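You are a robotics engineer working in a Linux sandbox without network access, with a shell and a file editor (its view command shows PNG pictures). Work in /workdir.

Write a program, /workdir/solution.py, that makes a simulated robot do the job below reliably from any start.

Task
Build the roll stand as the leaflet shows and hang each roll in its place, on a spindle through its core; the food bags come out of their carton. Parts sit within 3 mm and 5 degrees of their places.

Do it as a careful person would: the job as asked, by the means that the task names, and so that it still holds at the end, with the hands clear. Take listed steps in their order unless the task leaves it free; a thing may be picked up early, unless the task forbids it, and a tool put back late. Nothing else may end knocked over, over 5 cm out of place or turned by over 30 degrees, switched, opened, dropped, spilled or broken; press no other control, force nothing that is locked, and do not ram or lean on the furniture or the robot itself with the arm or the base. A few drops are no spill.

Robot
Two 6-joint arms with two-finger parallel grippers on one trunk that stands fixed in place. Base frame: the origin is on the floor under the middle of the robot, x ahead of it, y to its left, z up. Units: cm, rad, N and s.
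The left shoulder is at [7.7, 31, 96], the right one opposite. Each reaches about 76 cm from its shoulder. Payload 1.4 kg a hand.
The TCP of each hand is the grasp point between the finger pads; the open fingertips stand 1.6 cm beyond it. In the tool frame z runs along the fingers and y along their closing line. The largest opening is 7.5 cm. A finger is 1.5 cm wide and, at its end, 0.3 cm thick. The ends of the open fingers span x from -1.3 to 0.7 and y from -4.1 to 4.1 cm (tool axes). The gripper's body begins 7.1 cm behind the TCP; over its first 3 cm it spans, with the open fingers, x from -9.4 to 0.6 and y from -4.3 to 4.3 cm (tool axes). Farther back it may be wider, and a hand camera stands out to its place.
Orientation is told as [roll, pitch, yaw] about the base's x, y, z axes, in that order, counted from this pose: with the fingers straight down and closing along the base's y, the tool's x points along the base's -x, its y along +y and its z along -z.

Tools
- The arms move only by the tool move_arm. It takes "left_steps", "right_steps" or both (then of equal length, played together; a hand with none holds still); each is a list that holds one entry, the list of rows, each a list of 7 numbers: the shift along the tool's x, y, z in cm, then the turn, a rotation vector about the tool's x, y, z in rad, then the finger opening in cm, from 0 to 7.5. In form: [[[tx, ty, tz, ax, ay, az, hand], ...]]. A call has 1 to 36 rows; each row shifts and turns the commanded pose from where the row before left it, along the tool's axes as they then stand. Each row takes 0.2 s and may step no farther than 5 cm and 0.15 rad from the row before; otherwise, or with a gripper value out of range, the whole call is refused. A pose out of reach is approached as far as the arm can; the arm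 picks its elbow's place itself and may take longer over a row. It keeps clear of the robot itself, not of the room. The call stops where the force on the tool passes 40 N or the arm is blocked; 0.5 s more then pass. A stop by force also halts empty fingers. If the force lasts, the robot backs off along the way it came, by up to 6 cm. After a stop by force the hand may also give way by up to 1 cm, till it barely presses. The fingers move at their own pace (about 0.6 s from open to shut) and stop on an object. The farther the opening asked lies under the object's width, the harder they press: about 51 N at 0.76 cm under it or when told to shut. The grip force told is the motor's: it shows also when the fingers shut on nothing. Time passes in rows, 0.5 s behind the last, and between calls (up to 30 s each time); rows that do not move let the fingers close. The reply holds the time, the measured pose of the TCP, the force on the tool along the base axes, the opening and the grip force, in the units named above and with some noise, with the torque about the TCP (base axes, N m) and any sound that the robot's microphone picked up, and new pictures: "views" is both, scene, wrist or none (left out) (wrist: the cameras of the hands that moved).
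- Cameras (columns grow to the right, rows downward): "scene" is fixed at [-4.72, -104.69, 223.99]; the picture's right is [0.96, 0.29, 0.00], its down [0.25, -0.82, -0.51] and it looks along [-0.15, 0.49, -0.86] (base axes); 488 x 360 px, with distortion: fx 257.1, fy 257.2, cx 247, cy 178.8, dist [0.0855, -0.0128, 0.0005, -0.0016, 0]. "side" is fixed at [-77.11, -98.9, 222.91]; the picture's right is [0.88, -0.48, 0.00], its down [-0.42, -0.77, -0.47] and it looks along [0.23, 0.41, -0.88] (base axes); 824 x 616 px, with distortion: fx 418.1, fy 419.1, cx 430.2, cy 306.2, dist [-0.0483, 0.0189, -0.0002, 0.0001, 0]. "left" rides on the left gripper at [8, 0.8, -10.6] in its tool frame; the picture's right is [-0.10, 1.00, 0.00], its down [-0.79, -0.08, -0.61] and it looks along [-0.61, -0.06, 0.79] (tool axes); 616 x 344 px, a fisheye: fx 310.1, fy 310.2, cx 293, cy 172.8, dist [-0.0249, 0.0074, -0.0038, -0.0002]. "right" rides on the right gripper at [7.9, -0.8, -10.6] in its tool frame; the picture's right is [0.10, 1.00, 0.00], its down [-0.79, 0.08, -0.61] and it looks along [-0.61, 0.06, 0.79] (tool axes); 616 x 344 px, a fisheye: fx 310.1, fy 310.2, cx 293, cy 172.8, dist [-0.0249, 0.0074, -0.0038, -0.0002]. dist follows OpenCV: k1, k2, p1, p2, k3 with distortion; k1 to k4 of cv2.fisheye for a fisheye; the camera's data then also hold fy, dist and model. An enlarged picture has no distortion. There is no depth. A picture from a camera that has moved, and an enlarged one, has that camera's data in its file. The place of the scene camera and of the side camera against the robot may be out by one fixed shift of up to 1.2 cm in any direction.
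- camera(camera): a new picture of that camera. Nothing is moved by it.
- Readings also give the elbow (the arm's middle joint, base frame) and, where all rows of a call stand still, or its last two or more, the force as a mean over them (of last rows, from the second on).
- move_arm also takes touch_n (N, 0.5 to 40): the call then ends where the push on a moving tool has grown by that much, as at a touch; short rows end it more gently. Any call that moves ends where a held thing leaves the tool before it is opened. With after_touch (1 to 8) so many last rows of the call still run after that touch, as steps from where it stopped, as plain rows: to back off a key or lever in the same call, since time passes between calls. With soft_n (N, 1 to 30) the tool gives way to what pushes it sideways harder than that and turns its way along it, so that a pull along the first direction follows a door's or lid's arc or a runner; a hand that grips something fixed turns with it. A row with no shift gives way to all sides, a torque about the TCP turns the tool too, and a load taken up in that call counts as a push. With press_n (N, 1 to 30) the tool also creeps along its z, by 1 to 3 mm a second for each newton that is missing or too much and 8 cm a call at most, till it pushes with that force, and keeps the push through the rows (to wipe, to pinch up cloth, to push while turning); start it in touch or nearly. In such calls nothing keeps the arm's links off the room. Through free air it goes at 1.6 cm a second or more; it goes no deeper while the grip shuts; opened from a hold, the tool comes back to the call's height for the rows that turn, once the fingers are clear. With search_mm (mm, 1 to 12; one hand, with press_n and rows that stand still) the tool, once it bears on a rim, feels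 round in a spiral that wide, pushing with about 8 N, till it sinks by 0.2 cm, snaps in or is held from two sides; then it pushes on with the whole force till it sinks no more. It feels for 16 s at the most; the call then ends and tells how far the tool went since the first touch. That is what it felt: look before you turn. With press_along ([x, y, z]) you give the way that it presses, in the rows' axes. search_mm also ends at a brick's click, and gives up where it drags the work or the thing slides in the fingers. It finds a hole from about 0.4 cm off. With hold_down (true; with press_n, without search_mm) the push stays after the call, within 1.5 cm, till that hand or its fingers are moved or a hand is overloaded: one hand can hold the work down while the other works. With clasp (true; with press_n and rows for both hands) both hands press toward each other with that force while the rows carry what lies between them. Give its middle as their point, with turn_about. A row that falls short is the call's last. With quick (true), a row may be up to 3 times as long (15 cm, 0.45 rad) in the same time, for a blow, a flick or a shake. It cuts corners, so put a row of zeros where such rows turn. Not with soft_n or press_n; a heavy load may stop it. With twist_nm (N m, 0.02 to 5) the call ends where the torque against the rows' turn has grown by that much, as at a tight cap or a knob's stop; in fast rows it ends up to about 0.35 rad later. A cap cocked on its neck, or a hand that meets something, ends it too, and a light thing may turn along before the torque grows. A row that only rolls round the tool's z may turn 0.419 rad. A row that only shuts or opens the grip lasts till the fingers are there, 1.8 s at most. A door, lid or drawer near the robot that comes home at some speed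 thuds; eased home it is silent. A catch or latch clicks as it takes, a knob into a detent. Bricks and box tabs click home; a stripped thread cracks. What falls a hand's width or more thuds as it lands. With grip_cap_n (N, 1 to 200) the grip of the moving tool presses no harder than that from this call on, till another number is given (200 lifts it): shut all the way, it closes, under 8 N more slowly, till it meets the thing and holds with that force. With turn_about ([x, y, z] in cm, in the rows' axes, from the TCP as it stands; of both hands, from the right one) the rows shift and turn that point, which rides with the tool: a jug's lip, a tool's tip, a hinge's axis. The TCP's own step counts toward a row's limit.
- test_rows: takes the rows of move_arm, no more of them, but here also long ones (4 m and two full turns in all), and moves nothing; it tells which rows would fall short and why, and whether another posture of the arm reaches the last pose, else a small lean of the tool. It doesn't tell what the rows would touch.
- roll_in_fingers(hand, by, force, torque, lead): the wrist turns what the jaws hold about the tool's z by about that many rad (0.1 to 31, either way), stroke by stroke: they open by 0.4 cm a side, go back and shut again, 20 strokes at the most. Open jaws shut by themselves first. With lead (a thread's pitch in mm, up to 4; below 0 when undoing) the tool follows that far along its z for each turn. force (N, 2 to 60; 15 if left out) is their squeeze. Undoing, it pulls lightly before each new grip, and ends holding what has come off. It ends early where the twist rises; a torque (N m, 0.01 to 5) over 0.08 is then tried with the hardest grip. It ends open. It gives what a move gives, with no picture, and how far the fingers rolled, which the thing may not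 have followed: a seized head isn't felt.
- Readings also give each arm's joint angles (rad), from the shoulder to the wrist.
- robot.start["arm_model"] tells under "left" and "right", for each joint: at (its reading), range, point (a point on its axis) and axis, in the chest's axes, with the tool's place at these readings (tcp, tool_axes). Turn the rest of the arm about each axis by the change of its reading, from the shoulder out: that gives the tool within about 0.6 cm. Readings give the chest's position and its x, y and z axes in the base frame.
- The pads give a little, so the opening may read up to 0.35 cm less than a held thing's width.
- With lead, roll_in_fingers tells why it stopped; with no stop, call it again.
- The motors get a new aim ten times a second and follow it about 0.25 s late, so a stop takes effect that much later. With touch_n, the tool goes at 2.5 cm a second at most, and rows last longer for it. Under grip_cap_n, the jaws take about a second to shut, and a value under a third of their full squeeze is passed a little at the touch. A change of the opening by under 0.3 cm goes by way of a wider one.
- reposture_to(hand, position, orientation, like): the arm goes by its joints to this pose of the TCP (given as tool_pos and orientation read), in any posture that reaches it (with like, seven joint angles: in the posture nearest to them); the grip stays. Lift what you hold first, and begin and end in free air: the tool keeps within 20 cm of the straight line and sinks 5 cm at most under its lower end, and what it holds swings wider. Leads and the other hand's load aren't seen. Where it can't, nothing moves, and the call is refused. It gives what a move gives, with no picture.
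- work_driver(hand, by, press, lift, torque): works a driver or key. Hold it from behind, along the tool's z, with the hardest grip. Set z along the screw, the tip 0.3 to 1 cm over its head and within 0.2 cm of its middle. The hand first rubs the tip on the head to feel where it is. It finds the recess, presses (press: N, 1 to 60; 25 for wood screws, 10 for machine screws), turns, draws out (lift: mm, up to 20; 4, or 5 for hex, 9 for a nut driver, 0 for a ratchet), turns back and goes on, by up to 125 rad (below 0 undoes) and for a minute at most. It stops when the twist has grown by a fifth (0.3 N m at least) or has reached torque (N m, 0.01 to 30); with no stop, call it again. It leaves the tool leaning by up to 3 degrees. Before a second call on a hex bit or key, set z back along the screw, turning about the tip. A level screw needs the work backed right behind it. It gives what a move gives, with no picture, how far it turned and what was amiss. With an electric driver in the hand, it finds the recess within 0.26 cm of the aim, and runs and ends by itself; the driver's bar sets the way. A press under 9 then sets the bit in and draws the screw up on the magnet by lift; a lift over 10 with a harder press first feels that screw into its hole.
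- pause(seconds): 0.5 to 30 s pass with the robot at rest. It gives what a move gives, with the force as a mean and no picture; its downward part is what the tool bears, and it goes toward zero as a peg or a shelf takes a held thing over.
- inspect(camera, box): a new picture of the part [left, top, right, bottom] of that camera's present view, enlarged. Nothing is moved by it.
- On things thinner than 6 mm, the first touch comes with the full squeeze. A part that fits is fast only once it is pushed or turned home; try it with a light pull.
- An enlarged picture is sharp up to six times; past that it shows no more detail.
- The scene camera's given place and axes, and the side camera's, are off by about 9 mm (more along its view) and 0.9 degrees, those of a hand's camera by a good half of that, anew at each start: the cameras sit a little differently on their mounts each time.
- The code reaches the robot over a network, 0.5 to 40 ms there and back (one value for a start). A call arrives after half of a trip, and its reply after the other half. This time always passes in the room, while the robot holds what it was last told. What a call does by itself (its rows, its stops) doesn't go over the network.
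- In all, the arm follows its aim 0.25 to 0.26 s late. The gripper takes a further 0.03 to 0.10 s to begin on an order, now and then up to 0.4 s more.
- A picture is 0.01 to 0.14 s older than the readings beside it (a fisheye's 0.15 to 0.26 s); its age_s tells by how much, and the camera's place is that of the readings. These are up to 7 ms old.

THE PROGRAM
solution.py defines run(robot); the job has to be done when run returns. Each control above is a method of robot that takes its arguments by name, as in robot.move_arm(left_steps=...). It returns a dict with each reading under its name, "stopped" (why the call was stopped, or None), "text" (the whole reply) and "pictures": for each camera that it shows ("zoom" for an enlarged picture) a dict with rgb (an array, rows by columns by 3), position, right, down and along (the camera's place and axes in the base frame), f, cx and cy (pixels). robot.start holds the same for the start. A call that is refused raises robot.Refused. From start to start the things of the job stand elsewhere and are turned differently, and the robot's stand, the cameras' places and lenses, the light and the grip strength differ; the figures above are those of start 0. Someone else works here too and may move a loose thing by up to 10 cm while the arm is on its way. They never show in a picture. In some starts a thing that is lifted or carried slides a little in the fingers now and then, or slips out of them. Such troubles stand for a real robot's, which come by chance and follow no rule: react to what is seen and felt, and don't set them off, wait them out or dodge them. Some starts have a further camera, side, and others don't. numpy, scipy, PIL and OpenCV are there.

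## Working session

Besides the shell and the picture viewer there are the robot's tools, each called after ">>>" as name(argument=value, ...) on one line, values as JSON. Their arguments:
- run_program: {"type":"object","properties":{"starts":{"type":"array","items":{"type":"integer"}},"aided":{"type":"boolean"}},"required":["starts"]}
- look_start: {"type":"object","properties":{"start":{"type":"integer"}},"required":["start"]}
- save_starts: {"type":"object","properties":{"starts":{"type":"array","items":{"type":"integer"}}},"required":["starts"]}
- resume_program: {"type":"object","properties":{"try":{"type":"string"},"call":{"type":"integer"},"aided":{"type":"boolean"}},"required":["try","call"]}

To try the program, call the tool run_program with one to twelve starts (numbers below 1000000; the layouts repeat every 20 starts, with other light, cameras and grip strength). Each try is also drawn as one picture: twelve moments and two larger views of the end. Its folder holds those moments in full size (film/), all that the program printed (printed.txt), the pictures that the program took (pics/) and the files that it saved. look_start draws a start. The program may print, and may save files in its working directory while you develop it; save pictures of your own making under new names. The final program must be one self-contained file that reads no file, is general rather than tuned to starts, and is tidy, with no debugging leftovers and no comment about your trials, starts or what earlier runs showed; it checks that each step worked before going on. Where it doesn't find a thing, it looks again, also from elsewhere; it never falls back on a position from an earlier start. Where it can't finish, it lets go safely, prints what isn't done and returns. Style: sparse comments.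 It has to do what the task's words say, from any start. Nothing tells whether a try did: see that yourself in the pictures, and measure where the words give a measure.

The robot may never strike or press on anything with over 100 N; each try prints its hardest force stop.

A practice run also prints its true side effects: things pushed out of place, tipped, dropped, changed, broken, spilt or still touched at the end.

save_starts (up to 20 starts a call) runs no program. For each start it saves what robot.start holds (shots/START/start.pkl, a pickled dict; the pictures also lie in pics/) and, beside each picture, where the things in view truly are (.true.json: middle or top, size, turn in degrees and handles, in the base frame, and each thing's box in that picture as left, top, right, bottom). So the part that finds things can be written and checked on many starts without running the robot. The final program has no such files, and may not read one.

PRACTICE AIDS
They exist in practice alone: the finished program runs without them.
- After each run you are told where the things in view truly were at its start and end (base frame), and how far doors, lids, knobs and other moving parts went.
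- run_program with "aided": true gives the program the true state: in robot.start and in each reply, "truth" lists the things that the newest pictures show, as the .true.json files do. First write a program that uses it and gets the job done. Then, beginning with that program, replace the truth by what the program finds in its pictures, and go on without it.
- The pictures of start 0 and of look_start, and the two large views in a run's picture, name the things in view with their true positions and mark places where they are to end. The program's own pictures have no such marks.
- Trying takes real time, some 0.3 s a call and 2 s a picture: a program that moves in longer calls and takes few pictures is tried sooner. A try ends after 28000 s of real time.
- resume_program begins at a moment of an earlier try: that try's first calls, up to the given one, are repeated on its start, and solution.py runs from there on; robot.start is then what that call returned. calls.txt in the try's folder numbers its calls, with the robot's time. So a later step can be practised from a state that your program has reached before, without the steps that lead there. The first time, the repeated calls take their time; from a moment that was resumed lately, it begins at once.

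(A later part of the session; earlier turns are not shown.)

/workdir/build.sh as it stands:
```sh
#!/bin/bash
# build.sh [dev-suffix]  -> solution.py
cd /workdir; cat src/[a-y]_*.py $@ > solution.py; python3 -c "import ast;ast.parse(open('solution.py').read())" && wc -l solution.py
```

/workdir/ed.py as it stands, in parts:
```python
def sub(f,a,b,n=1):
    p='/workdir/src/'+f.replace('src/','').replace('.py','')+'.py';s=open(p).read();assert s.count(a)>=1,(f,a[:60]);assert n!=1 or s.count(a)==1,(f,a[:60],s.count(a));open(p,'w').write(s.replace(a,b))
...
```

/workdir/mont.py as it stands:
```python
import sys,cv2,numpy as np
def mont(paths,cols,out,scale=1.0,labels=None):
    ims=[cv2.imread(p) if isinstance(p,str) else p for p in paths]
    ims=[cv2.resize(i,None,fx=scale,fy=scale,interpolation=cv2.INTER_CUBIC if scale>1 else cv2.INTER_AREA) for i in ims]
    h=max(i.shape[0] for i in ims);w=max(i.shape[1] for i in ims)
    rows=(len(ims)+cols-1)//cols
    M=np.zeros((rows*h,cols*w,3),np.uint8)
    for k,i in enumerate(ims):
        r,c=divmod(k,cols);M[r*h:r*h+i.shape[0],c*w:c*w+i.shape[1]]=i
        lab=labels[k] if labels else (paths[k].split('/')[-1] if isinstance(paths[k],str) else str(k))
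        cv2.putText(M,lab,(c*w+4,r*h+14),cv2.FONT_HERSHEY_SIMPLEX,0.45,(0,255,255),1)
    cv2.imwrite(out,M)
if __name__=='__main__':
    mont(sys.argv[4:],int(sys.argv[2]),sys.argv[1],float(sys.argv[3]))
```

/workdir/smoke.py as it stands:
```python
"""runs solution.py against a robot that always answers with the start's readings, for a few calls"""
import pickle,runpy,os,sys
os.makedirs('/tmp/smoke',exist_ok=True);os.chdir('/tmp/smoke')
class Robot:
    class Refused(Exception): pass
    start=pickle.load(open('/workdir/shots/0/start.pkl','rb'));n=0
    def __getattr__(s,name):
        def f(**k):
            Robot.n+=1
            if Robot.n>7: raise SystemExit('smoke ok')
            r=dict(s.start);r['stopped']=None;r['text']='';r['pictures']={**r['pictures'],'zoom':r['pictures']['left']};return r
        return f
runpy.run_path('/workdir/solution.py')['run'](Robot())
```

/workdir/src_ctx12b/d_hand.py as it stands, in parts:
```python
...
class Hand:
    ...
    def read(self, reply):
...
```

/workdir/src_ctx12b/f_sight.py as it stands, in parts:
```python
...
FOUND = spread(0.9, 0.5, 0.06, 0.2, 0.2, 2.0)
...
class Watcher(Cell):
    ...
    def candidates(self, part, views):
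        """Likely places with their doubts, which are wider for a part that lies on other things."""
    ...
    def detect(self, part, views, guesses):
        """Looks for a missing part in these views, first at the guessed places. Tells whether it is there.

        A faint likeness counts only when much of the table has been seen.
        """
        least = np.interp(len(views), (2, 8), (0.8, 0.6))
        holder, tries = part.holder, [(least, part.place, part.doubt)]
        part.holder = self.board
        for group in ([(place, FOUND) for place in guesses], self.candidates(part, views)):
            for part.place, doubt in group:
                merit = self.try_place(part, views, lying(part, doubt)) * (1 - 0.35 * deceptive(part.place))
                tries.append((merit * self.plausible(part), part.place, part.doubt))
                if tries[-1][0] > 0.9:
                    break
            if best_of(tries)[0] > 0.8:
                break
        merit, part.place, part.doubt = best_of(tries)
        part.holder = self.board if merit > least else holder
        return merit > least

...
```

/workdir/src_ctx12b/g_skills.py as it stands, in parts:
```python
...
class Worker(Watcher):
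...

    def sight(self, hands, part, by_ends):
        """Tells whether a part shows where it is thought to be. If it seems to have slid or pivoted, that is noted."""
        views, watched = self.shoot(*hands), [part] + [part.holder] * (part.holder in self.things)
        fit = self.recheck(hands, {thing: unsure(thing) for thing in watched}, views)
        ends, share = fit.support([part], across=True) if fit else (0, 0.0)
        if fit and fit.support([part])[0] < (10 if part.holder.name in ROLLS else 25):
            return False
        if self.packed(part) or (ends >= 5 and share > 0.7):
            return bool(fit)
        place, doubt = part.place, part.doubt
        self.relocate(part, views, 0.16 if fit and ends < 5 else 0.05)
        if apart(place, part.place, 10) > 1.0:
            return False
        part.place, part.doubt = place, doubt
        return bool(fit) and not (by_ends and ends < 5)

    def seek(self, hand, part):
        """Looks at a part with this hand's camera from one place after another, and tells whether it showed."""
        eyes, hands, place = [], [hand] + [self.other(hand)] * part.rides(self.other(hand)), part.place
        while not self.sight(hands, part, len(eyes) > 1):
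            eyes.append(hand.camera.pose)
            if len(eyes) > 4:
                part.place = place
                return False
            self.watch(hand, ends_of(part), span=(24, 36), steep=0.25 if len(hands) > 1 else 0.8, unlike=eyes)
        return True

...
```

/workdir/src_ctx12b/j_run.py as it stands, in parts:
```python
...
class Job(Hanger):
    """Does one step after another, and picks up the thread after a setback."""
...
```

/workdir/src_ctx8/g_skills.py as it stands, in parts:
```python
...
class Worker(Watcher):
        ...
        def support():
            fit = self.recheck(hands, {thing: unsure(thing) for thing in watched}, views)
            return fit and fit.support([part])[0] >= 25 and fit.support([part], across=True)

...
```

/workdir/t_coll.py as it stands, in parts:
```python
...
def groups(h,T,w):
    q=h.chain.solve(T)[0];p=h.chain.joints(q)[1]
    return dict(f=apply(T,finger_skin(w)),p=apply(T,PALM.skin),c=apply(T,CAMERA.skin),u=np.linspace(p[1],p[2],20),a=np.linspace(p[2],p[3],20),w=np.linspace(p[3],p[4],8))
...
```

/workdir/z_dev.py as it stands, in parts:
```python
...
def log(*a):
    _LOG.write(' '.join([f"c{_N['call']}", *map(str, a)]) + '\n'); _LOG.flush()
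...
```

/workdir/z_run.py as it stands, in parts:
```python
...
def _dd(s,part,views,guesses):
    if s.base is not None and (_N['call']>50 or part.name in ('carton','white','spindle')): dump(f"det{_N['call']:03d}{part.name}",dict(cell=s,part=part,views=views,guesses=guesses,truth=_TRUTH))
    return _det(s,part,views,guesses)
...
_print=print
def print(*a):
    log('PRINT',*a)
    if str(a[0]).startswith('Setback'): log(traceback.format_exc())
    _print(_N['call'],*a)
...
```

```bash
cd /workdir && python3 lg.py 029_start159 2 166 222 | cut -c1-190 | grep -v "try_place\|\*left\|\*right" | head -90
```

```text
== runs/029_start159/log.txt
166 settle right (33.4,-51.9,81.8|-180,0,180) 0.25
168 slide right (33.4,-51.9,75.8|-180,0,180) ->  off (-0.01,0.03,2.74|-0.9,0.9,0.3) F -2,4,17 w 4.17
169 settle right (33.4,-51.9,75.6|-180,0,180) 0.20 5
171 jaws right 0 -> w 0.01
172 jaws right 4.20 -> w 4.18
173 slide right (33.4,-51.9,82.6|-180,0,180) ->  off (-1.01,0.84,-2.95|3.6,0.8,-0.4) F -1,1,-1 w 4.18
174 forget silver
174 !! load the fingers did not close on the silver
174 PRINT Setback: the fingers did not close on the silver.
174 RECOVER 1 t=453
175 rise left 1.50
176 rise right 1.50
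176 slide right (32.3,-51,84.3|176,0,179) ->  off (-0.15,0.25,-1.07|0.9,0.3,0) F 0,0,0 w 4.18
177 seek right spindle
178 MOVED silver foil roll 6.9,-51.4,0.6 tilt 68 near 6.8,-51.2,0.6
178 fit41 1.2s 355:0.82 714:0.87
178 *spindle (0.01,-0.01,0|0,-0.1,0) 11:1.00 11:1.00
178 =SEEN spindle (-6.4,-4.5,17.3) tilt 23 h 1.6 err (0,0.1,0|0.1) -> False
178 watch right
180 fit42 1.2s 852:0.93 719:0.84
180 *spindle (-0.02,0.01,-0.16|0,-0.6,-0.1) 133:0.79 17:0.90
180 =SEEN spindle (-6.4,-4.5,17.2) tilt 23 h 1.7 err (0,0.1,-0.2|0.1) -> True -> True
180 seek right base
181 fit43 1.5s 848:0.94
181 *base (-0.03,-0.04,0.01|0,0,0.1) 502:0.95 167:0.95
181 =SEEN base (0,0,1.4) tilt 0 h 2.8 err (0,0,0.1|0.1)
181 =SEEN spindle (-6.4,-4.5,17.2) tilt 23 h 1.7 err (0,0.1,-0.3|0.2) -> True -> True
181 find silver
181 scan
181 jaws right 7.50 -> w 7.48
182 watch right
184 fit44 0.1s 167:0.86
184 FOUND silver (-13.8,-39.4,6.2|0,-1,94)
184 WRONG silver (6.9,-51.4,0.6) tilt 68 h 4.6 err (-20.7,12,5.6|1.5) -> True
184 STEP t=476
184 load silver roll
184 TAKE right silver x-3.0 z0.3 l0.4 s-0.4
184 jaws right 7.50 -> w 7.48
185 go right (24.5,-41.4,86.3|-156,20,105) ->  off (0.16,0.03,0.08|0.1,0,0) F 1,0,0 w 7.48
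186 settle right (24.1,-41.4,85.4|-156,20,105) 0.50
187 seek right silver
188 fit45 0.1s 214:0.68
188 *silver (0.12,-0.06,0.1|0,2.3,-0.8) 64:0.47 14:0.10
188 fit46 0.2s 217:0.68
188 *silver (1.39,-0.16,0.44|0,9.5,0.2) 63:0.50 14:0.16
188 =TRUE silver (6.9,-51.4,0.6) tilt 68 h 4.6 err (-20.7,12,5.6|1.5)
188 =TRUE spindle (-6.4,-4.4,17.1) tilt 23 h 1.7 err (0,0,-0.2|0.2)
188 RELOCATE silver (0,0,0|0,0,0) -> False
188 watch right
190 fit47 0.3s 466:0.85
190 *silver (-0.78,1.17,-0.15|0,-0.7,0.3) 84:0.69 30:0.26
190 fit48 0.3s 470:0.87
190 *silver (-0.85,1.17,-0.28|0,-0.5,0.3) 85:0.70 31:0.27
190 =TRUE silver (6.9,-51.4,0.6) tilt 68 h 4.6 err (-20.7,12,5.6|1.5)
190 =TRUE spindle (-6.4,-4.4,17.1) tilt 23 h 1.8 err (0,0,-0.2|0.2)
190 RELOCATE silver (0,0,0|0,0,0) -> False
190 watch right
192 fit49 0.3s 426:0.95
192 *silver (0.62,0.6,-0.19|0,-2.1,0.3) 73:0.80 19:0.49
192 WRONG silver (6.9,-51.4,0.6) tilt 68 h 4.6 err (-21.4,12.6,5.4|1.8)
192 =SEEN spindle (-6.4,-4.4,17.1) tilt 23 h 1.8 err (0,0,-0.2|0.2)
192 RELOCATE silver (0,0,0|0,0,0) -> True -> True
192 go right (23.4,-41,85.3|-156,18,105) ->  off (-0.07,-0.02,0.04|0,-0.1,-0.1) F -4,1,0 w 7.48
194 fit50 0.4s 239:0.70
194 *silver (0.01,-0.22,-0.05|0,-0.1,0) 59:0.30 13:0.23
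194 jaws right 5.00 -> w 5.07
195 settle right (23.3,-40.9,84.5|-156,18,105) 0.25
196 slide right (21.9,-40.9,81.2|-156,18,105)
197 reply None ["right hand out of reach, approached as far as the arm can: row 4 (row 4: the arm would meet the robot's body; short by 0.4 cm and 0.0 rad)"] -> out of reach off (0.17,0.08,0
197 slide right (23.6,-40.9,85.2|-156,18,105) ->  off (0.09,-0.04,-0.07|0.2,0.4,0.3) F 0,-1,-1 w 5.07
198 forget silver
198 !! load the fingers met something on their way to the silver
198 PRINT Setback: the fingers met something on their way to the silver.
198 RECOVER 2 t=509
199 rise left 1.50
200 rise right 1.50
200 seek right spindle
201 fit51 1.0s 222:0.80 715:0.88
201 *spindle (0.05,0.02,0|0,-0.2,0) 12:1.00 12:1.00
201 =SEEN spindle (-6.4,-4.4,17) tilt 23 h 1.9 err (0,0,-0.3|0.2) -> False
201 watch right
203 fit52 2.1s 724:0.91 709:0.87
203 *spindle (-0.23,0.12,0.3|0,1.6,-0.5) 134:0.94 15:0.70
203 =SEEN spindle (-6.4,-4.4,16.9) tilt 23 h 1.9 err (0,-0.2,0|-0.3)
203 RELOCATE spindle (-0.06,0.02,0.01|0,0.1,-0.1) -> True -> True
203 put_back left
203 put_down left
203 go left (21.3,12.9,80.2|-153,31,-162)
204 reply None ["left hand out of reach, approached as far as the arm can: row 23 (row 23: the arm would meet the robot's body; short by 1.1 cm and 0.017 rad)"]
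```

```bash
cd /workdir && python3 lg.py 029_start159 3 28 34 | cut -c1-170 | grep -i "silver" | tail -12; python3 lg.py 029_start159 3 158 166 | cut -c1-170 | tail -32;  python3 lg.py 029_start159 3 184 184 | cut -c1-170 | head -30
```

```text
33 try_place silver . . -> 0.54 (2,-48.5,0.6|0,0,175)
33 try_place silver . . -> 0.22 (20.1,-32.9,3.4|0,-1,91)
33 try_place silver . . -> 0.23 (20,-25,3.6|0,1,90)
33 try_place silver . . -> 0.45 (-1.7,-48,0.5|0,0,5)
33 try_place silver . . -> 0.44 (-8.2,47.5,1.1|0,4,10)
33 try_place silver . . -> 0.21 (-16.6,-42,2.1|0,1,108)
33 try_place silver . . -> 0.34 (-15,-34.3,1.8|0,0,93)
33 try_place silver . . -> 0.35 (1.6,46.3,4.3|1,23,173)
33 try_place silver . . -> 0.22 (-13.4,-40,5.2|-1,23,103)
33 try_place silver . . -> 0.29 (-16.9,-40.6,1.7|0,0,78)
33 FOUND silver (-2.3,-48.1,0.7|0,0,175)
33 WRONG silver (-0.6,-48.1,0.6) tilt 0 h 3.5 err (-1.7,0,0.1|-0.2) -> True
160 slide right (30.6,-12.7,96.1|-174,6,-52) ->  off (-0.01,-0.07,-0.01|0,0.1,0.1) F 0,0,-1 w 4.75
161 TAKE right silver x-1.0 z0.3 l-0.0 s0.0
161 jaws right 7.50 -> w 7.5
162 go right (33.4,-52.6,83.7|180,0,177) ->  off (-0.08,-0.08,0.02|-0.3,0.1,0) F -1,2,1 w 7.5
163 settle right (33.4,-52.6,82.7|180,0,177) 0.50
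164 seek right silver
164 sight . silver False
165 MOVED silver foil roll 6.8,-51.2,0.6 tilt 24 near -0.6,-48.1,0.6
165 recheck . . .
165 fit40 0.8s 299:0.81
165 *right (0.04,0.23,-0.05|0.1,0,-0.1) sd (0.07,0.04,0.06|0.1,0.2,0.1)
165 ~base (-0.02,0.01,0|0,0,0) sd (0.06,0.07,0.03|0.1,0.1,0.2) 29:0.83 26:0.86
165 ~carton (0.04,-0.37,-0.06|0.1,0.1,-0.5) sd (0.06,0.04,0.04|0.2,0.2,0.2) 117:0.93 26:0.76
165 *silver (0.06,-0.77,-0.02|0,0,2.4) sd (0.2,0.04,0.12|0,0.6,0.3) 59:0.74 13:0.66
165 ~brown (0.01,-0.02,-0.03|0,-0.2,0) sd (0.07,0.07,0.07|0,0.5,0.4) 28:0.96 11:0.91
165 ~blue (0.06,-0.06,-0.05|0,0.1,0) sd (0.07,0.08,0.08|0,0.4,0.4) 46:0.43 12:0.92
165 WRONG silver (6.8,-51.2,0.6) tilt 24 h 4.6 err (-9.1,3.9,0|3.2)
165 =SEEN spindle (-6.4,-4.6,17.5) tilt 23 h 1.6 err (0.1,0.1,0|0.2)
165 try_place silver . . -> 0.44 (6.6,-47.8,0.6|0,1,176)
165 try_place silver . . -> 0.44 (5.3,-47.7,0.7|0,0,177)
165 try_place silver . . -> 0.42 (5.3,-47.7,0.6|0,0,177)
165 try_place silver . . -> 0.28 (1.1,-47.4,0.5|0,1,177)
165 try_place silver . . -> 0.27 (0.8,-47.5,0.7|0,0,177)
165 try_place silver . . -> 0.61 (-2.5,-47.3,0.6|0,0,177)
165 try_place silver . . -> 0.61 (-3.7,-47.2,0.6|0,1,177)
165 try_place silver . . -> 0.51 (-5.3,-47.2,0.7|0,0,178)
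165 try_place silver . . -> 0.48 (-7.5,-47.1,0.7|0,0,178)
165 try_place silver . . -> 0.53 (-9.2,-47,0.6|0,0,177)
165 try_place silver . . -> 0.46 (-11.7,-46.8,0.7|0,0,177)
165 RELOCATE silver (0.24,-0.01,-0.04|0,0.3,0.1) -> True -> True
165 jaws right 4.20 -> w 4.2
166 settle right (33.4,-51.9,81.8|-180,0,180) 0.25
== runs/029_start159/log.txt
184 fit44 0.1s 167:0.86
184 *right (-0.02,0.07,0.18|0.2,-0.1,0) sd (0.09,0.08,0.07|0.2,0.2,0.1)
184 ~carton (0.01,-0.02,0.03|0,-0.1,0) sd (0.06,0.05,0.04|0.2,0.2,0.2) 73:0.77 34:0.71
184 ~white (0,0.04,-0.06|0,-0.6,0.1) sd (0.08,0.06,0.1|0,0.6,0.2) 80:0.94 28:0.98
184 try_place silver . . -> 0.22 (-2.2,-47.1,0.6|0,0,180)
184 try_place silver . . -> 0.0 (8.3,0,10.1|0,0,90)
184 try_place silver . . -> 0.0 (2.7,0,8.9|0,0,90)
184 try_place silver . . -> 0.0 (-2.9,0,7.7|0,0,90)
184 try_place silver . . -> 0.0 (-8.5,0,6.4|0,0,90)
184 try_place silver . . -> 0.0 (0,-18.8,1.8|0,0,0)
184 try_place silver . . -> 0.0 (0,-26.1,1.8|0,0,0)
184 try_place silver . . -> 0.06 (-0.5,-33.4,1.7|0,0,0)
184 try_place silver . . -> 0.51 (6.5,-50.9,0.6|0,0,4)
184 try_place silver . . -> 0.55 (11.3,-51.5,0.5|0,0,-178)
184 try_place silver . . -> 0.5 (-14.9,-41.7,5.6|0,-2,86)
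184 try_place silver . . -> 0.12 (8.6,-46.8,0.6|0,0,-1)
184 try_place silver . . -> 0.22 (14.2,-46,3.1|0,-18,172)
184 try_place silver . . -> 0.29 (3.8,-45.6,4.8|0,-20,7)
184 try_place silver . . -> 0.24 (7.6,-45.8,3.5|0,-17,175)
184 try_place silver . . -> 0.35 (-13.1,-40.4,5.2|0,-4,100)
184 try_place silver . . -> 0.29 (7,-44.8,6.5|0,1,179)
184 try_place silver . . -> 0.49 (11,-49.3,2|1,-12,24)
184 try_place silver . . -> 0.31 (5.9,-48.1,3.1|0,-15,23)
184 try_place silver . . -> 0.21 (16.6,-46.8,0.6|0,0,-179)
184 try_place silver . . -> 0.93 (-13.8,-39.4,6.2|0,-1,94)
184 FOUND silver (-13.8,-39.4,6.2|0,-1,94)
184 WRONG silver (6.9,-51.4,0.6) tilt 68 h 4.6 err (-20.7,12,5.6|1.5) -> True
184 STEP t=476
184 load silver roll
```

```bash
cd /workdir && python3 mont.py v/a.png 2 0.85 runs/029_start159/fit040.jpg runs/029_start159/fit044.jpg runs/029_start159/fit047.jpg runs/029_start159/fit049.jpg; ls runs/029_start159/*.pkl | tr '\n' ' '; cat t_dd.py
```

```text
runs/029_start159/det033carton.pkl runs/029_start159/det033white.pkl runs/029_start159/det184silver.pkl runs/029_start159/det217silver.pkl runs/029_start159/det220silver.pkl runs/029_start159/reloc090.pkl runs/029_start159/reloc115.pkl runs/029_start159/reloc165.pkl runs/029_start159/reloc188.pkl runs/029_start159/reloc190.pkl runs/029_start159/reloc192.pkl runs/029_start159/reloc203.pkl runs/029_start159/reloc217.pkl runs/029_start159/reloc277.pkl runs/029_start159/reloc424.pkl runs/029_start159/step033.pkl runs/029_start159/step062.pkl runs/029_start159/step086.pkl runs/029_start159/step111.pkl runs/029_start159/step136.pkl runs/029_start159/step174.pkl runs/029_start159/step184.pkl runs/029_start159/step198.pkl runs/029_start159/step204.pkl runs/029_start159/step220.pkl runs/029_start159/step272.pkl runs/029_start159/step346.pkl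 runs/029_start159/step419.pkl runs/029_start159/step503.pkl runs/029_start159/step506.pkl runs/029_start159/step544.pkl import sys
from dev import *
d=load(sys.argv[1]);c=d['cell'];part=d['part'];views=d['views']
tp=Job.try_place
def t(s,part,views,doubt):
    p0=part.place;m=tp(s,part,views,doubt)
    if m>0.2: print(p0[:3,3],'->',part.place[:3,3],round(np.degrees(heading(part.place))),'merit %.2f'%m,'like %.2f'%likeness(part,views,[o for o in s.still() if o is not part]),s.plausible(part))
    return m
Job.try_place=t
print(len(views),c.detect(part,views,d['guesses']),part.place[:3,3])
if len(sys.argv)>2:
    part.place=flat_pose(*map(float,sys.argv[2:5]),np.radians(float(sys.argv[5])));print('truth',c.try_place(part,views,FOUND))
ims=[draw(v,c.still()+[part],[part],sc=1) for v in views]
while len(ims)%3: ims.append(0*ims[0])
cv2.imwrite('v/a.png',cv2.resize(np.vstack([np.hstack(ims[k:k+3]) for k in range(0,len(ims),3)]),None,fx=0.85,fy=0.85,interpolation=cv2.INTER_AREA))
```

View /workdir/v/a.png

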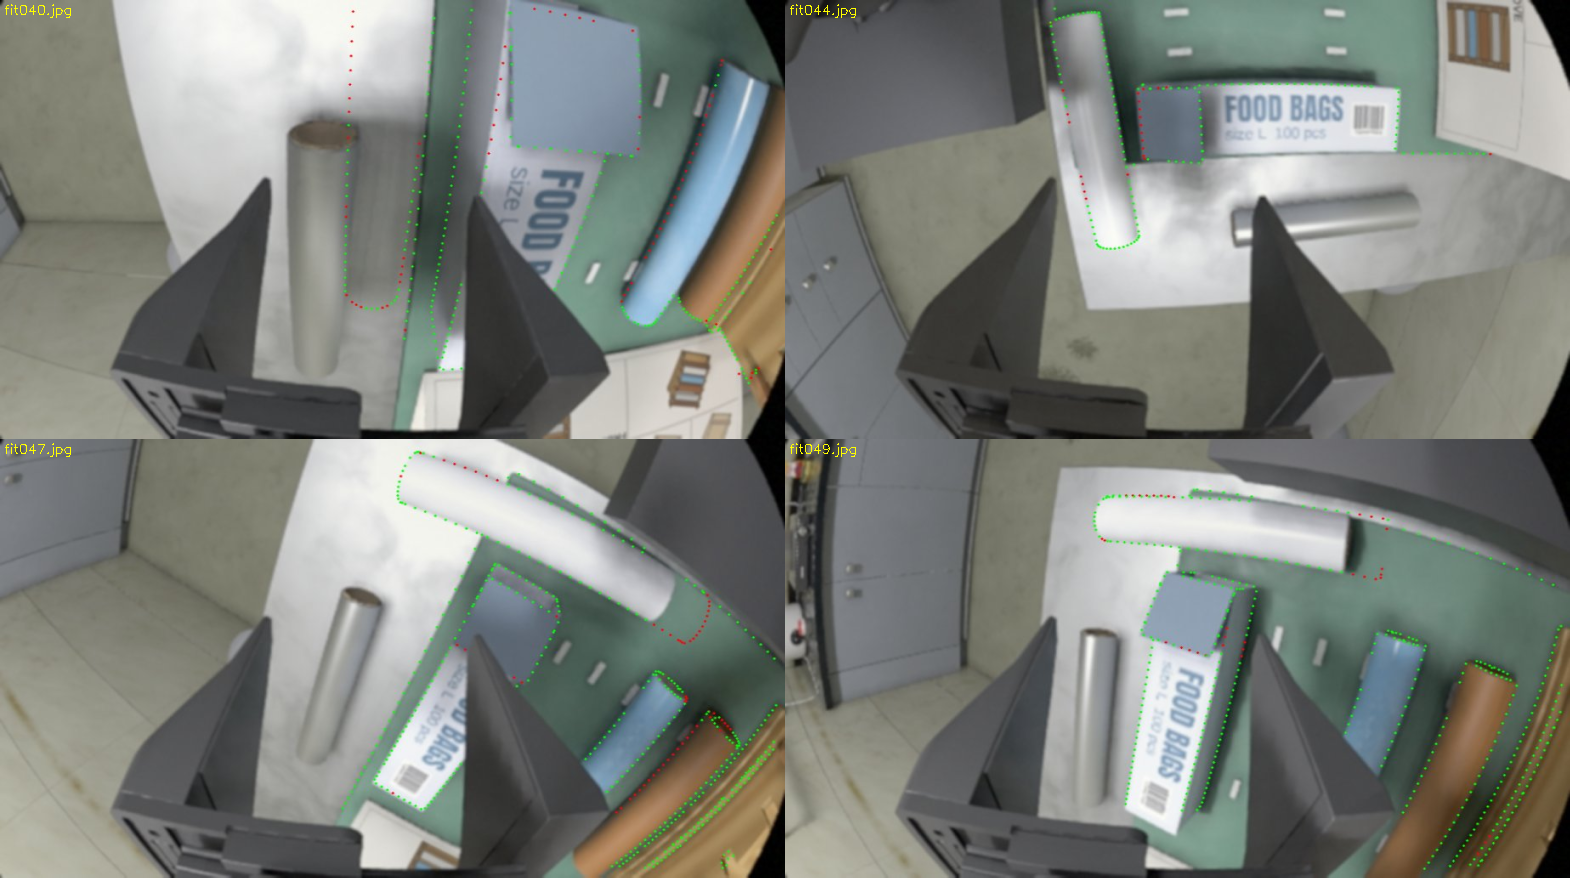

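```bash
cd /workdir && cat > t_sg.py <<'E'
import glob,re,sys,collections
rows=collections.defaultdict(list)
for f in sorted(glob.glob('runs/02[89]_start*/log.txt')):
    L=open(f).read().split('\n')
    for i,l in enumerate(L):
        m=re.match(r'c(\d+) sight \. (\w+) (\w+)',l)
        if not m: continue
        name=m.group(2);sup=None;reloc=False;wrong=False;res=None
        for j in range(i+1,min(i+200,len(L))):
            x=L[j]
            k=re.search(r'\*'+name+r' .* (\d+):(\S+) (\d+):(\S+)$',x)
            if k: sup=tuple(map(float,k.groups()))
            if 'RELOCATE' in x: reloc=True
            if 'WRONG '+name in x: wrong=True
            if re.match(r'c\d+ +-> (True|False)$',x): res=x.split()[-1];break
        if sup and res=='True': rows[name].append((sup,reloc,wrong,f[5:17],m.group(1)))
for n,r in rows.items():
    print(n,len(r),'direct',sum(not x[1] for x in r))
    print('   ',' '.join(f"{int(s[0])}:{s[1]:.2f}/{int(s[2])}:{s[3]:.2f}{'W' if w else ''}{'' if rl else 'd'}" for s,rl,w,_,_ in sorted(r,key=lambda x:x[0][1]) if s[1]<0.86 or w))
E
python3 t_sg.py
```

```text
panel 29 direct 29
    
base 9 direct 7
    615:0.75/152:0.67d 643:0.82/210:0.79d 638:0.82/194:0.76
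rail 34 direct 14
    
silver 14 direct 12
    59:0.74/13:0.66W 59:0.78/14:1.00d 73:0.80/19:0.49W 54:0.82/14:1.00d 53:0.82/13:1.00d
spindle 66 direct 51
    133:0.79/17:0.90d
brown 14 direct 14
    
blue 13 direct 13
    
white 19 direct 19
    68:0.72/54:0.73d 68:0.74/54:0.70d 57:0.76/32:0.62d 66:0.78/52:0.75d 80:0.78/54:0.71d 69:0.82/55:0.80d 79:0.85/56:0.87d 54:0.85/30:0.78d 54:0.85/30:0.77d 69:0.85/54:0.83d
carton 8 direct 8
    
```

```bash
cd /workdir && python3 lg.py 029_start159 1 204 226 | cut -c1-150 | grep -v "try_place\|jaws\|settle\|fit[0-9]" | head -30; for s in 133:416 142:520 159:503; do n=${s%:*}; c=${s#*:}; echo == $n; awk -v c=$c '{k=substr($1,2)+0} k>=c-26 && k<=c+45' runs/029_start$n/log.txt | grep "EXAM\|audit\|RELEASE\|PRINT\|MOVED\|TAKE\|STEP" | cut -c1-130; done
```

```text
== runs/029_start159/log.txt
204 reply None ["left hand out of reach, approached as far as the arm can: row 23 (row 23: the arm would meet the robot's body; short by 1.1 cm and 0.
204 !! go the left hand was stopped: out of reach
204 PRINT Setback: the left hand was stopped: out of reach.
204 RECOVER 3 t=531
205 slide left (24.3,10.1,87.7|-149,34,-160) ->  off (-0.13,0.09,-0.07|-0.4,0,0.2) F 0,0,-2 w 1.06
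207 scan
207 watch left
209 scan
211 watch right
213 seek right spindle
214 watch right
216 seek right base
217 RELOCATE base (-0.01,0,0|-0.2,0.3,0.1) -> True -> True
217 find silver
217 scan
218 watch right
220 FOUND silver (6.8,-51.4,0.6|0,0,2)
220 STEP t=580
220 load silver roll
220 TAKE right silver x-3.0 z0.3 l0.4 s0.0
221 go right (40.6,-55.9,81.1|180,23,-176) ->  off (0.02,-0.11,0.05|-0.5,0.2,0.1) F 0,0,4 w 7.48
223 seek right silver
== 133
c390     EXAM True 3 white 0.12 sd 0.02 spindle 0.02 sd 0.03
c394     EXAM True 3 white -0.02 sd 0.02
c394 RELEASE white (-8.37,-0.02,6.87|-0.1,0,90.1) F -2,-2,-1
c397 audit white roll . 
c398     MOVED white food bag roll -8.4,-0.2,6.3 tilt 6 near -8.1,-51.9,0.8
c399     EXAM True 3 white 0.08 sd 0.02 spindle 0.03 sd 0.02
c399 STEP t=913
c399 audit white roll . 1.30 
c401     EXAM True 3 white 0.08 sd 0.02 spindle 0.03 sd 0.02
c401 audit blue roll . 1.30 
c403     EXAM True 3 blue 0.13 sd 0.01 spindle 0.10 sd 0.02
c403 audit brown roll . 1.30 
c405     EXAM True 3 brown -0.02 sd 0.01 spindle -0.30 sd 0.02
c408     EXAM True 3 brown -0.05 sd 0.01 spindle -0.31 sd 0.02
c412     EXAM True 4 brown -0.01 sd 0.02 spindle -0.29 sd 0.02
c416     EXAM True 4 brown -0.01 sd 0.02 spindle -0.25 sd 0.05
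c416   !! audit the brown roll does not sit in its place
c416 PRINT Setback: the brown roll does not sit in its place.
c421 STEP t=948
c421 TAKE right brown x-3.0 z0.3 l0.4 s-0.4
c439     EXAM True 3 brown 0.33 sd 0.02 spindle 0.41 sd 0.03
c446     EXAM True 3 brown 0.02 sd 0.02 spindle 0.13 sd 0.03
c454     EXAM True 3 brown 0.03 sd 0.02 spindle 0.13 sd 0.03
c459     EXAM True 3 brown 0.10 sd 0.02
== 142
c494     EXAM True 3 white -0.10 sd 0.03
c500     EXAM True 3 white 0.01 sd 0.03
c500 RELEASE white (-8.54,0.01,6.83|0,0.2,90.2) F 0,0,-2
c503 audit white roll . 
c504     MOVED white food bag roll -8.3,0,6.3 tilt 6 near -5.6,-40.7,2.3
c505     EXAM True 3 white -0.05 sd 0.02 spindle -0.00 sd 0.02
c505 STEP t=1108
c505 audit white roll . 1.30 
c507     EXAM True 3 white -0.04 sd 0.02 spindle 0.00 sd 0.02
c507 audit blue roll . 1.30 
c509     EXAM True 3 blue -0.42 sd 0.03 spindle 0.04 sd 0.03
c512     EXAM True 3 blue -0.36 sd 0.03 spindle -0.03 sd 0.02
c516     EXAM True 4 blue -0.37 sd 0.02 spindle 0.01 sd 0.02
c520     EXAM True 4 blue -0.39 sd 0.02 spindle 0.07 sd 0.02
c520   !! audit the blue roll does not sit in its place
c520 PRINT Setback: the blue roll does not sit in its place.
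c523 STEP t=1133
c523 TAKE right blue x-3.0 z0.3 l0.1 s0.0
c538     EXAM True 3 blue 0.04 sd 0.04 spindle 0.57 sd 0.03
c543     EXAM True 3 blue -0.39 sd 0.02 spindle 0.09 sd 0.03
c547     EXAM True 3 blue -0.07 sd 0.02
c547 RELEASE blue (-2.77,-0.07,8.01|0,0.1,90) F -1,0,-1
c550 audit blue roll . 
c551     MOVED blue cling film roll -2.7,-0.1,7.5 tilt 6 near -2.9,-0.2,7.5
c553     EXAM True 4 blue -0.05 sd 0.01 spindle 0.10 sd 0.02
c553 STEP t=1188
c553 audit white roll . 1.30 
c555     EXAM True 3 white 0.00 sd 0.01 spindle -0.02 sd 0.03
c555 audit blue roll . 1.30 
c558     EXAM True 4 blue -0.05 sd 0.01 spindle 0.11 sd 0.02
c558 audit brown roll . 1.30 
c560     EXAM True 3 brown 0.12 sd 0.01 spindle 0.13 sd 0.02
c560 audit silver roll . 1.30 
c562     EXAM True 3 silver -0.14 sd 0.02 spindle 0.04 sd 0.02
c562 audit front rail . 1.30 
c563 audit rear rail . 1.30 
c564 audit left panel . 1.30 
c565 audit right panel . 1.30 
== 159
c477     MOVED roll spindle -8.5,-0.1,7.1 tilt 62 near -2.9,0.1,8.3
c478     EXAM True 3 white -0.05 sd 0.07 spindle -0.09 sd 0.06
c482     EXAM True 3 white 0.09 sd 0.06
c485     EXAM True 3 white -0.04 sd 0.06
c485 RELEASE white (-8.45,-0.04,6.76|-0.4,0.1,89.9) F 1,-1,1
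c488 audit white roll . 
c489     MOVED white food bag roll -8.5,-0.2,6.4 tilt 2 near -14.6,-41.3,2
c491     EXAM True 4 white -0.26 sd 0.02 spindle -0.11 sd 0.02
c495     EXAM True 4 white -0.27 sd 0.03 spindle -0.10 sd 0.02
c499     EXAM True 4 white -0.34 sd 0.03 spindle -0.11 sd 0.02
c503     EXAM True 4 white -0.33 sd 0.03 spindle -0.10 sd 0.02
c503   !! audit the white roll does not sit in its place
c503 PRINT Setback: the white roll does not sit in its place.
c506 STEP t=1220
c506 TAKE right white x-3.0 z0.3 l0.2 s0.0
c521     EXAM True 3 white 0.09 sd 0.03 spindle 0.62 sd 0.03
c524     MOVED roll spindle -8.3,0.2,7 tilt 75 near -8.5,-0.1,7.1
c525     EXAM True 3 white -0.39 sd 0.02 spindle 0.15 sd 0.03
c533     MOVED roll spindle -8.5,0.1,7 tilt 75 near -8.5,-0.1,7.1
c534     EXAM True 3 white 0.03 sd 0.02 spindle 0.04 sd 0.03
c539     EXAM True 3 white -0.06 sd 0.02
c539 RELEASE white (-8.49,-0.06,6.68|-0.1,0,90) F 0,-1,-1
c542 audit white roll . 
c544     EXAM True 3 white -0.05 sd 0.02 spindle 0.06 sd 0.02
c544 STEP t=1280
c544 audit white roll . 1.30 
c547     EXAM True 4 white -0.04 sd 0.02 spindle 0.07 sd 0.02
c547 audit blue roll . 1.30 
```

```bash
cd /workdir && python3 lg.py 029_start127 2 60 125 | cut -c1-150 | grep "enter\|=SEEN panel\|=TRUE panel\|PRINT\|TAKE\|align\|RELEASE\|slide" | head -60
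```

```text
61 =SEEN panel (0.1,11.3,9.6) tilt 2 h 12.8 err (0,0.1,-0.1|0.1)
61 enter left left panel (0,11.3,1.8|0,0,0)
61 slide left ..(52.9,-2.9,83.6|-179,35,179) ->  off (0.22,0.07,0.65|-0.2,-0.5,0.1) F 0,0,0 w 0.97
64 =SEEN panel (0.1,11.2,8.8) tilt 1 h 12.1 err (0,0.1,0|0.2)
64 slide left (53.1,-2.9,86.3|-178,35,179) ->  off (0.1,0.05,0.03|0.2,0,-0.2) F 0,-1,-3 w 0.97
65 align left (0.5,11.1,5.3|0,-2,0) 0.50
67 =SEEN panel (0.4,11.3,11.5) tilt 2 h 12.8 err (0,0.1,-0.1|0.4)
67 align left (0.5,11.1,3.8|0,-2,0) 0.20
71 =SEEN panel (0.1,11,9.8) tilt 2 h 12.8 err (0,0.1,0|-0.1)
71 enter left left panel (0,11.1,1.8|0,0,0)
71 slide left ..(52.8,-3.1,83.6|-179,35,179) ->  off (0.21,-0.17,0.45|-0.5,-0.2,-0.3) F -4,2,0 w 0.97
74 =SEEN panel (0,10.7,8.7) tilt 2 h 11.8 err (0,0.1,-0.1|-0.4)
74 slide left (53,-3.4,86.1|-178,35,179) ->  off (-0.02,0.08,-0.5|0.3,0.4,-0.1) F -2,1,-2 w 0.97
75 align left (0.5,11.4,5.3|0,-2,0) 0.50
77 =SEEN panel (0.3,11.4,11.4) tilt 2 h 12.8 err (0,0.1,-0.1|0.4)
77 align left (0.5,11.4,3.8|0,-2,0) 0.20
79 =SEEN panel (0.2,11.4,9.7) tilt 2 h 12.8 err (-0.1,0.1,-0.1|0.3)
79 enter left left panel (0,11.4,1.8|0,0,0)
79 slide left ..(52.8,-2.8,83.6|-179,35,179) ->  off (0.02,0.05,0.25|0.2,-0.5,0.1) F -1,0,-1 w 0.97
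82 =SEEN panel (-0.2,11.3,8.4) tilt 1 h 12.0 err (0,0.1,-0.1|0.0)
82 slide left ..(53,-2.7,82.7|-179,35,179) ->  off (0.05,-0.15,1.07|0.2,-0.8,-0.2) F -1,-1,0 w 0.97
84 =SEEN panel (0,11.2,8.3) tilt 1 h 12.1 err (0,0.1,0|0.0)
84 slide left ..(53,-2.7,82|-180,35,178) ->  off (-0.01,-0.21,1.74|0,-1,-0.1) F -8,6,-1 w 0.97
86 =SEEN panel (0,11.2,8.3) tilt 1 h 12.2 err (0,0.1,0|0.1)
86 slide left (53,-2.9,85.7|-180,36,178) ->  off (-0.08,-0.16,-0.21|0.2,0.2,-0.1) F -5,4,-3 w 0.97
87 align left (0.5,10.9,5.3|0,-2,0) 0.50
89 =SEEN panel (0.4,11.2,11.3) tilt 2 h 12.7 err (-0.1,0.1,-0.1|0.3)
89 align left (0.5,10.9,3.8|0,-2,0) 0.20
92 =SEEN panel (0.3,11,9.7) tilt 2 h 12.7 err (-0.1,0.1,0|0.3)
92 enter left left panel (0,10.9,1.8|0,0,0)
92 slide left ..(52.8,-3.3,83.6|-179,35,179) ->  off (-0.05,-0.12,0.5|-0.3,-0.3,-0.3) F -10,8,-2 w 0.97
95 =SEEN panel (-0.2,10.6,8.7) tilt 1 h 11.8 err (0,0.1,-0.1|-0.3)
95 slide left (52.7,-3.5,86.1|-178,35,179) ->  off (0.02,0.01,-0.16|0,0,0) F 3,-2,-2 w 0.97
96 PRINT Setback: the left panel does not go in.
99 =SEEN panel (-0.2,10.6,10.5) tilt 1 h 11.8 err (0,0.1,-0.1|-0.3) -> True -> True
100 =SEEN panel (-0.1,10.6,10.5) tilt 1 h 11.8 err (-0.1,0.1,-0.1|-0.4) -> True -> True
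103 align left (0.5,11.2,5.3|0,-2,0) 0.50
106 =SEEN panel (0.3,11.2,11.3) tilt 2 h 12.8 err (0,0.1,-0.1|0.4)
106 align left (0.5,11.2,3.8|0,-2,0) 0.20
109 =SEEN panel (0.3,11.2,9.9) tilt 2 h 12.6 err (0.1,0.1,-0.1|0.3)
109 enter left left panel (0,11.2,1.8|0,0,0)
109 slide left ..(52.9,-3,83.5|-179,35,179) ->  off (0.05,0.01,0.08|0.5,0,-0.1) F 10,-7,-2 w 0.97
112 =SEEN panel (0.1,11.2,8) tilt 0 h 11.9 err (0,0.1,0|0.3)
112 slide left ..(53,-3,82.6|-179,35,179) ->  off (0.05,0.09,0.49|0.3,-0.3,0.1) F -1,0,-1 w 0.97
114 =SEEN panel (0.1,11.2,7.7) tilt 0 h 11.8 err (0,0.1,-0.1|0.2)
114 RELEASE panel (0.03,11.23,1.75|0.3,-0.4,0.1) F -1,-1,-1
116 slide left (53,-2.9,89.1|-180,35,178) ->  off (0.53,-0.3,0.94|-0.8,-1.3,0) F -9,8,-2 w 4.46
118 =SEEN panel (0.1,11.2,7.7) tilt 0 h 11.8 err (0,0,-0.1|0.2)
118 TAKE right panel x1.2 z6.6 l0.5 s0.0
123 =SEEN panel (0.1,11.2,7.7) tilt 0 h 11.8 err (-0.1,0,0|0.1)
125 slide right (53.1,-3,83.2|-180,29,178)
```

```bash
cd /workdir && cat > e.py <<'E'
from ed import *
f='src/g_skills.py'
sub(f,'''    def sight(self, hands, part, by_ends):
        """Tells whether a part shows where it is thought to be. If it seems to have slid or pivoted, that is noted."""
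''','''    def sight(self, hands, part, tries):
        """Tells whether a part shows where it is thought to be. If it seems to have slid or pivoted, that is noted.

        Without its ends, it has to show clearly, and counts only in the first tries.
        """
''')
sub(f,'''        return bool(fit) and not (by_ends and ends < 5)
''','''        return bool(fit) and fit.support([part])[1] > 0.86 - 0.03 * tries and (ends >= 5 or tries < 2)
''')
sub(f,'self.sight(hands, part, len(eyes) > 1)','self.sight(hands, part, len(eyes))')
f='src/f_sight.py'
sub(f,'''        A faint likeness counts only when much of the table has been seen.
''','''        One view can only bear out a guess, and a faint likeness counts only when much of the table has been seen.
''')
sub(f,'''        for group in ([(place, FOUND) for place in guesses], self.candidates(part, views)):
''','''        for group in [[(place, FOUND) for place in guesses], self.candidates(part, views)][:len(views)]:
''')
E
python3 e.py; for d in runs/02[1-9]_start*; do grep -H "PRINT Setback" $d/log.txt 2>/dev/null | sed 's/runs\///; s/\/log.txt//; s/PRINT Setback: the //' ; done | grep -i "slipped\|does not show over\|shifted\|missing\|not where\|caught" | awk '{printf "%s | ", $0}' | cut -c1-4000; ls -d runs/02[1-9]_start* | wc -l
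```

```text
023_start2:c265 spindle is not where it was. | 023_start2:c344 spindle is not where it was. | 023_start2:c431 spindle is not where it was. | 023_start2:c439 spindle is not where it was. | 023_start5:c212 spindle slipped out of the left hand. | 023_start5:c290 blue slipped out of the right hand. | 023_start5:c388 white is not where it was. | 023_start5:c450 white is not where it was. | 023_start5:c470 white is not where it was. | 023_start5:c479 white is not where it was. | 023_start8:c253 blue slipped out of the right hand. | 023_start8:c279 spindle slipped out of the left hand. | 023_start9:c366 white is not where it was. | 024_start15:c49 panel does not show over its place. | 024_start15:c100 panel does not show over its place. | 024_start15:c111 panel does not show over its place. | 024_start15:c124 panel does not show over its place. | 024_start15:c136 panel does not show over its place. | 024_start15:c148 panel does not show over its place. | 024_start15:c160 panel does not show over its place. | 024_start15:c177 panel does not show over its place. | 024_start15:c188 panel is not where it was. | 024_start2:c299 spindle is not where it was. | 024_start2:c382 spindle is not where it was. | 024_start5:c177 silver roll or its spindle has shifted in the fingers. | 025_start15:c314 brown does not show over its place. | 025_start27:c508 white roll or its spindle has shifted in the fingers. | 025_start35:c405 blue does not show over its place. | 025_start35:c420 spindle is not where it was. | 025_start35:c444 blue slipped out of the right hand. | 025_start38:c164 silver is not where it was. | 025_start38:c330 carton is not where it was. | 025_start53:c45 panel slipped out of the left hand. | 025_start53:c81 panel is not where it was. | 025_start53:c151 panel is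 not where it was. | 025_start53:c190 panel is not where it was. | 026_start73:c323 silver does not show over its place. | 026_start73:c700 white is not where it was. | 027_start104:c50 panel does not show over its place. | 028_start135:c77 panel does not show over its place. | 028_start138:c259 spindle slipped out of the left hand. | 028_start138:c345 spindle is not where it was. | 029_start129:c78 panel does not show over its place. | 029_start133:c51 panel does not show over its place. | 029_start156:c242 brown is not where it was. | 
74
```

```bash
cd /workdir && for s in 027_start104:50 028_start135:77 025_start53:45 025_start15:314 025_start35:405 026_start73:323; do n=${s%:*}; c=${s#*:}; echo == $n; awk -v c=$c '{k=substr($1,2)+0} k>=c-12 && k<=c+6' runs/$n/log.txt | grep "=TRUE\|RELOC\|PRINT\|MOVED\|TAKE\| go \|lift" | grep -v "TRUE base" | cut -c1-120; done; grep -h "^c4[0-9] \|^c[0-9]* " runs/025_start53/calls.txt 2>/dev/null | head -0; sed -n 38,47p runs/025_start53/calls.txt | cut -c1-150;  sed -n 41,52p runs/029_start133/calls.txt | cut -c1-150
```

```text
== 027_start104
c40 lift left 
c41 go left (43.3,-12.9,86.7|-180,40,-177) 
c50     =TRUE panel (0.2,-9.9,7.5) tilt 7 h 11.8 err (0,-0.7,4.4|0.2)
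c50 PRINT Setback: the panel does not show over its place.
c53     =TRUE panel (0.2,-9.9,7.5) tilt 7 h 11.8 err (0.4,-0.3,3.9|0.6)
c53 RELOCATE panel (-0.75,0.62,-3.43|4,1.3,0.1)
c56 go left (43.8,-12.9,90.5|-175,43,-173) 
== 028_start135
c68 lift left 
c69 go left (57.7,4.5,84.9|180,52,93) 
c77     MOVED roll stand leaflet 28.7,-23,13.3 tilt 0 near 28.4,-21.9,13.3
c77     =TRUE panel (9.2,1.8,7.2) tilt 9 h 14.4 err (-0.8,-0.9,4.3|-1.8)
c77 PRINT Setback: the panel does not show over its place.
c80     =TRUE panel (9.3,1.7,7.1) tilt 9 h 14.2 err (-0.5,-0.6,4.5|-1.5)
c80 RELOCATE panel (-1.44,0.64,-4.44|4.6,7.9,0.6)
c83 go left (57.7,4.3,88|-171,59,100) 
== 025_start53
c34 TAKE left panel x-1.2 z6.1 l0.7 s0.0
c35 go left (49.5,40.5,87.6|-180,40,-179) 
c43 lift left 
c44 go left (50,-9.3,86.7|-180,40,-179) 
c45   !! go the panel slipped out of the left hand
c45 PRINT Setback: the panel slipped out of the left hand.
c48     MOVED slotted side panel 0,42.9,6.2 tilt 5 near 0,42.5,6.2
c48     MOVED slotted side panel 0.7,40.7,7.2 tilt 24 near 0,42.5,6.2
c49 go left (54.6,40.5,93.7|152,-20,112) 
== 025_start15
c310     =TRUE brown (-3.8,-1.7,9.7) tilt 6 h 4.9 err (-0.2,0,0.1|-0.1)
c310     =TRUE spindle (-4,-1.8,9.5) tilt 75 h 1.4 err (1.6,0,0.1|-0.1)
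c314     =TRUE brown (-3.5,-1.8,13.8) tilt 6 h 4.7 err (-0.2,0,0.2|-0.2)
c314     =TRUE spindle (-3.7,-1.7,13.1) tilt 42 h 1.7 err (1.6,-0.1,0.2|-0.2)
c314 PRINT Setback: the brown does not show over its place.
c319 go left (44.1,11.7,97.2|148,37,52) 
== 025_start35
c401     =TRUE blue (-4,3.7,8.7) tilt 6 h 4.3 err (-0.2,0.1,0.1|0.0)
c401     =TRUE spindle (-4.6,3.8,8.3) tilt 27 h 1.6 err (1.4,0,0|-0.1)
c405     =TRUE blue (-3.6,3.8,12.3) tilt 6 h 4.0 err (-0.2,0,0.1|-0.2)
c405     =TRUE spindle (-4.1,3.8,11.6) tilt 27 h 1.6 err (1.3,0,0.1|-0.2)
c405 PRINT Setback: the blue does not show over its place.
c410 go left (53.4,12.3,95.8|-171,49,135) 
== 026_start73
c313     MOVED roll spindle 8.3,2.4,10.5 tilt 15 near 8.4,1.7,10.7
c315     =TRUE silver (8.3,0.5,10.9) tilt 32 h 4.9 err (0.1,-0.2,0.1|-0.1)
c315     =TRUE spindle (8.3,2.4,10.5) tilt 15 h 2.2 err (0,-3.4,0.3|0.1)
c319     =TRUE silver (8.3,0.5,10.8) tilt 32 h 5.0 err (0,-0.2,0.1|-0.0)
c319     =TRUE spindle (8.3,2.4,10.5) tilt 15 h 2.3 err (0,-3.4,0.3|0.1)
c323     =TRUE silver (8.3,0.1,14.9) tilt 32 h 4.9 err (0,-0.1,0.2|0.1)
c323     =TRUE spindle (8.3,2,14.3) tilt 14 h 1.5 err (0,-3.3,0.1|0.1)
c323 PRINT Setback: the silver does not show over its place.
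c328     =TRUE spindle (8.4,2.1,15.3) tilt 14 h 1.6 err (-0.1,-3.3,0|-0.2)
c328     =TRUE silver (8.3,0.1,16) tilt 33 h 4.9 err (0,0,0.1|-0.2)
c328 RELOCATE spindle (3.36,-0.05,-0.08|0,0.5,-0.3)
38 128.5 s move_arm
39 130.5 s move_arm
40 131.8 s move_arm
41 134.2 s move_arm
42 135.5 s move_arm
43 136.8 s move_arm
44 139.2 s move_arm
45 141.7 s move_arm
46 142.6 s move_arm
47 143.5 s move_arm
41 102.3 s move_arm
42 103.7 s move_arm
43 106.1 s move_arm
44 113.8 s move_arm
45 118.4 s move_arm
46 120.2 s move_arm
47 121.9 s move_arm
48 123.5 s move_arm
49 125.0 s move_arm
50 126.5 s move_arm
51 127.3 s move_arm
52 131.3 s move_arm
```

```bash
cd /workdir && cat > z_drop.py <<'E'
# test harness: lets the first panel or the first rail fall in mid-carry, then stops when its slot is filled
import random
_RND=random.SystemRandom();_DROP=dict(name=_RND.choice(DROP_NAMES),f=_RND.uniform(0.15,0.85),armed=False,done=False)
_ins=Job.insert
def _i(s,hand,seat):
    _DROP['armed']=hand.held.name==_DROP['name'] and not _DROP['done'];return _ins(s,hand,seat)
Job.insert=_i
_call=Job.call
def _c(s,control,**k):
    for h in s.hands:
        rows=k.get(h.name+'_steps',[[]])[0]
        if _DROP['armed'] and h.held and len(rows)>8:
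            i=int(_DROP['f']*(len(rows)-4));_DROP.update(armed=False,done=True);log('DROP',_DROP,i,len(rows))
            for r in rows[i:i+3]: r[6]=h.girth+0.8
    return _call(s,control,**k)
Job.call=_c
class _End(BaseException): pass
_st=Job.step
def _s(s):
    n=sum(bool(x.parts) for x in s.slots)
    if _DROP['done'] and n>=dict(panel=2,rail=4)[_DROP['name']]: raise _End('recovered')
    return _st(s)
Job.step=_s
_rc=Job.recover;_DROP['n']=0
def _rr(s,n):
    _DROP['n']+=1
    if _DROP['n']>MAX_SETBACKS: raise _End('gave up')
    return _rc(s,n)
Job.recover=_rr
_run2=run
def run(robot):
    try: _run2(robot)
    except _End as e: _print(e,_DROP['name'],round(_DROP['f'],2),_N['call'])
E
echo "DROP_NAMES=['panel'];MAX_SETBACKS=2" > z_opt.py
sed -i "s/_N\['call'\]>50 or part.name in ('carton','white','spindle')/_N['call']>36 or part.name in ('carton','white','spindle')/" z_run.py
./build.sh z_dev.py z_run.py z_opt.py z_drop.py && python3 smoke.py
cp -r src src_ctx12c
```

```text
2905 solution.pysmoke ok
```

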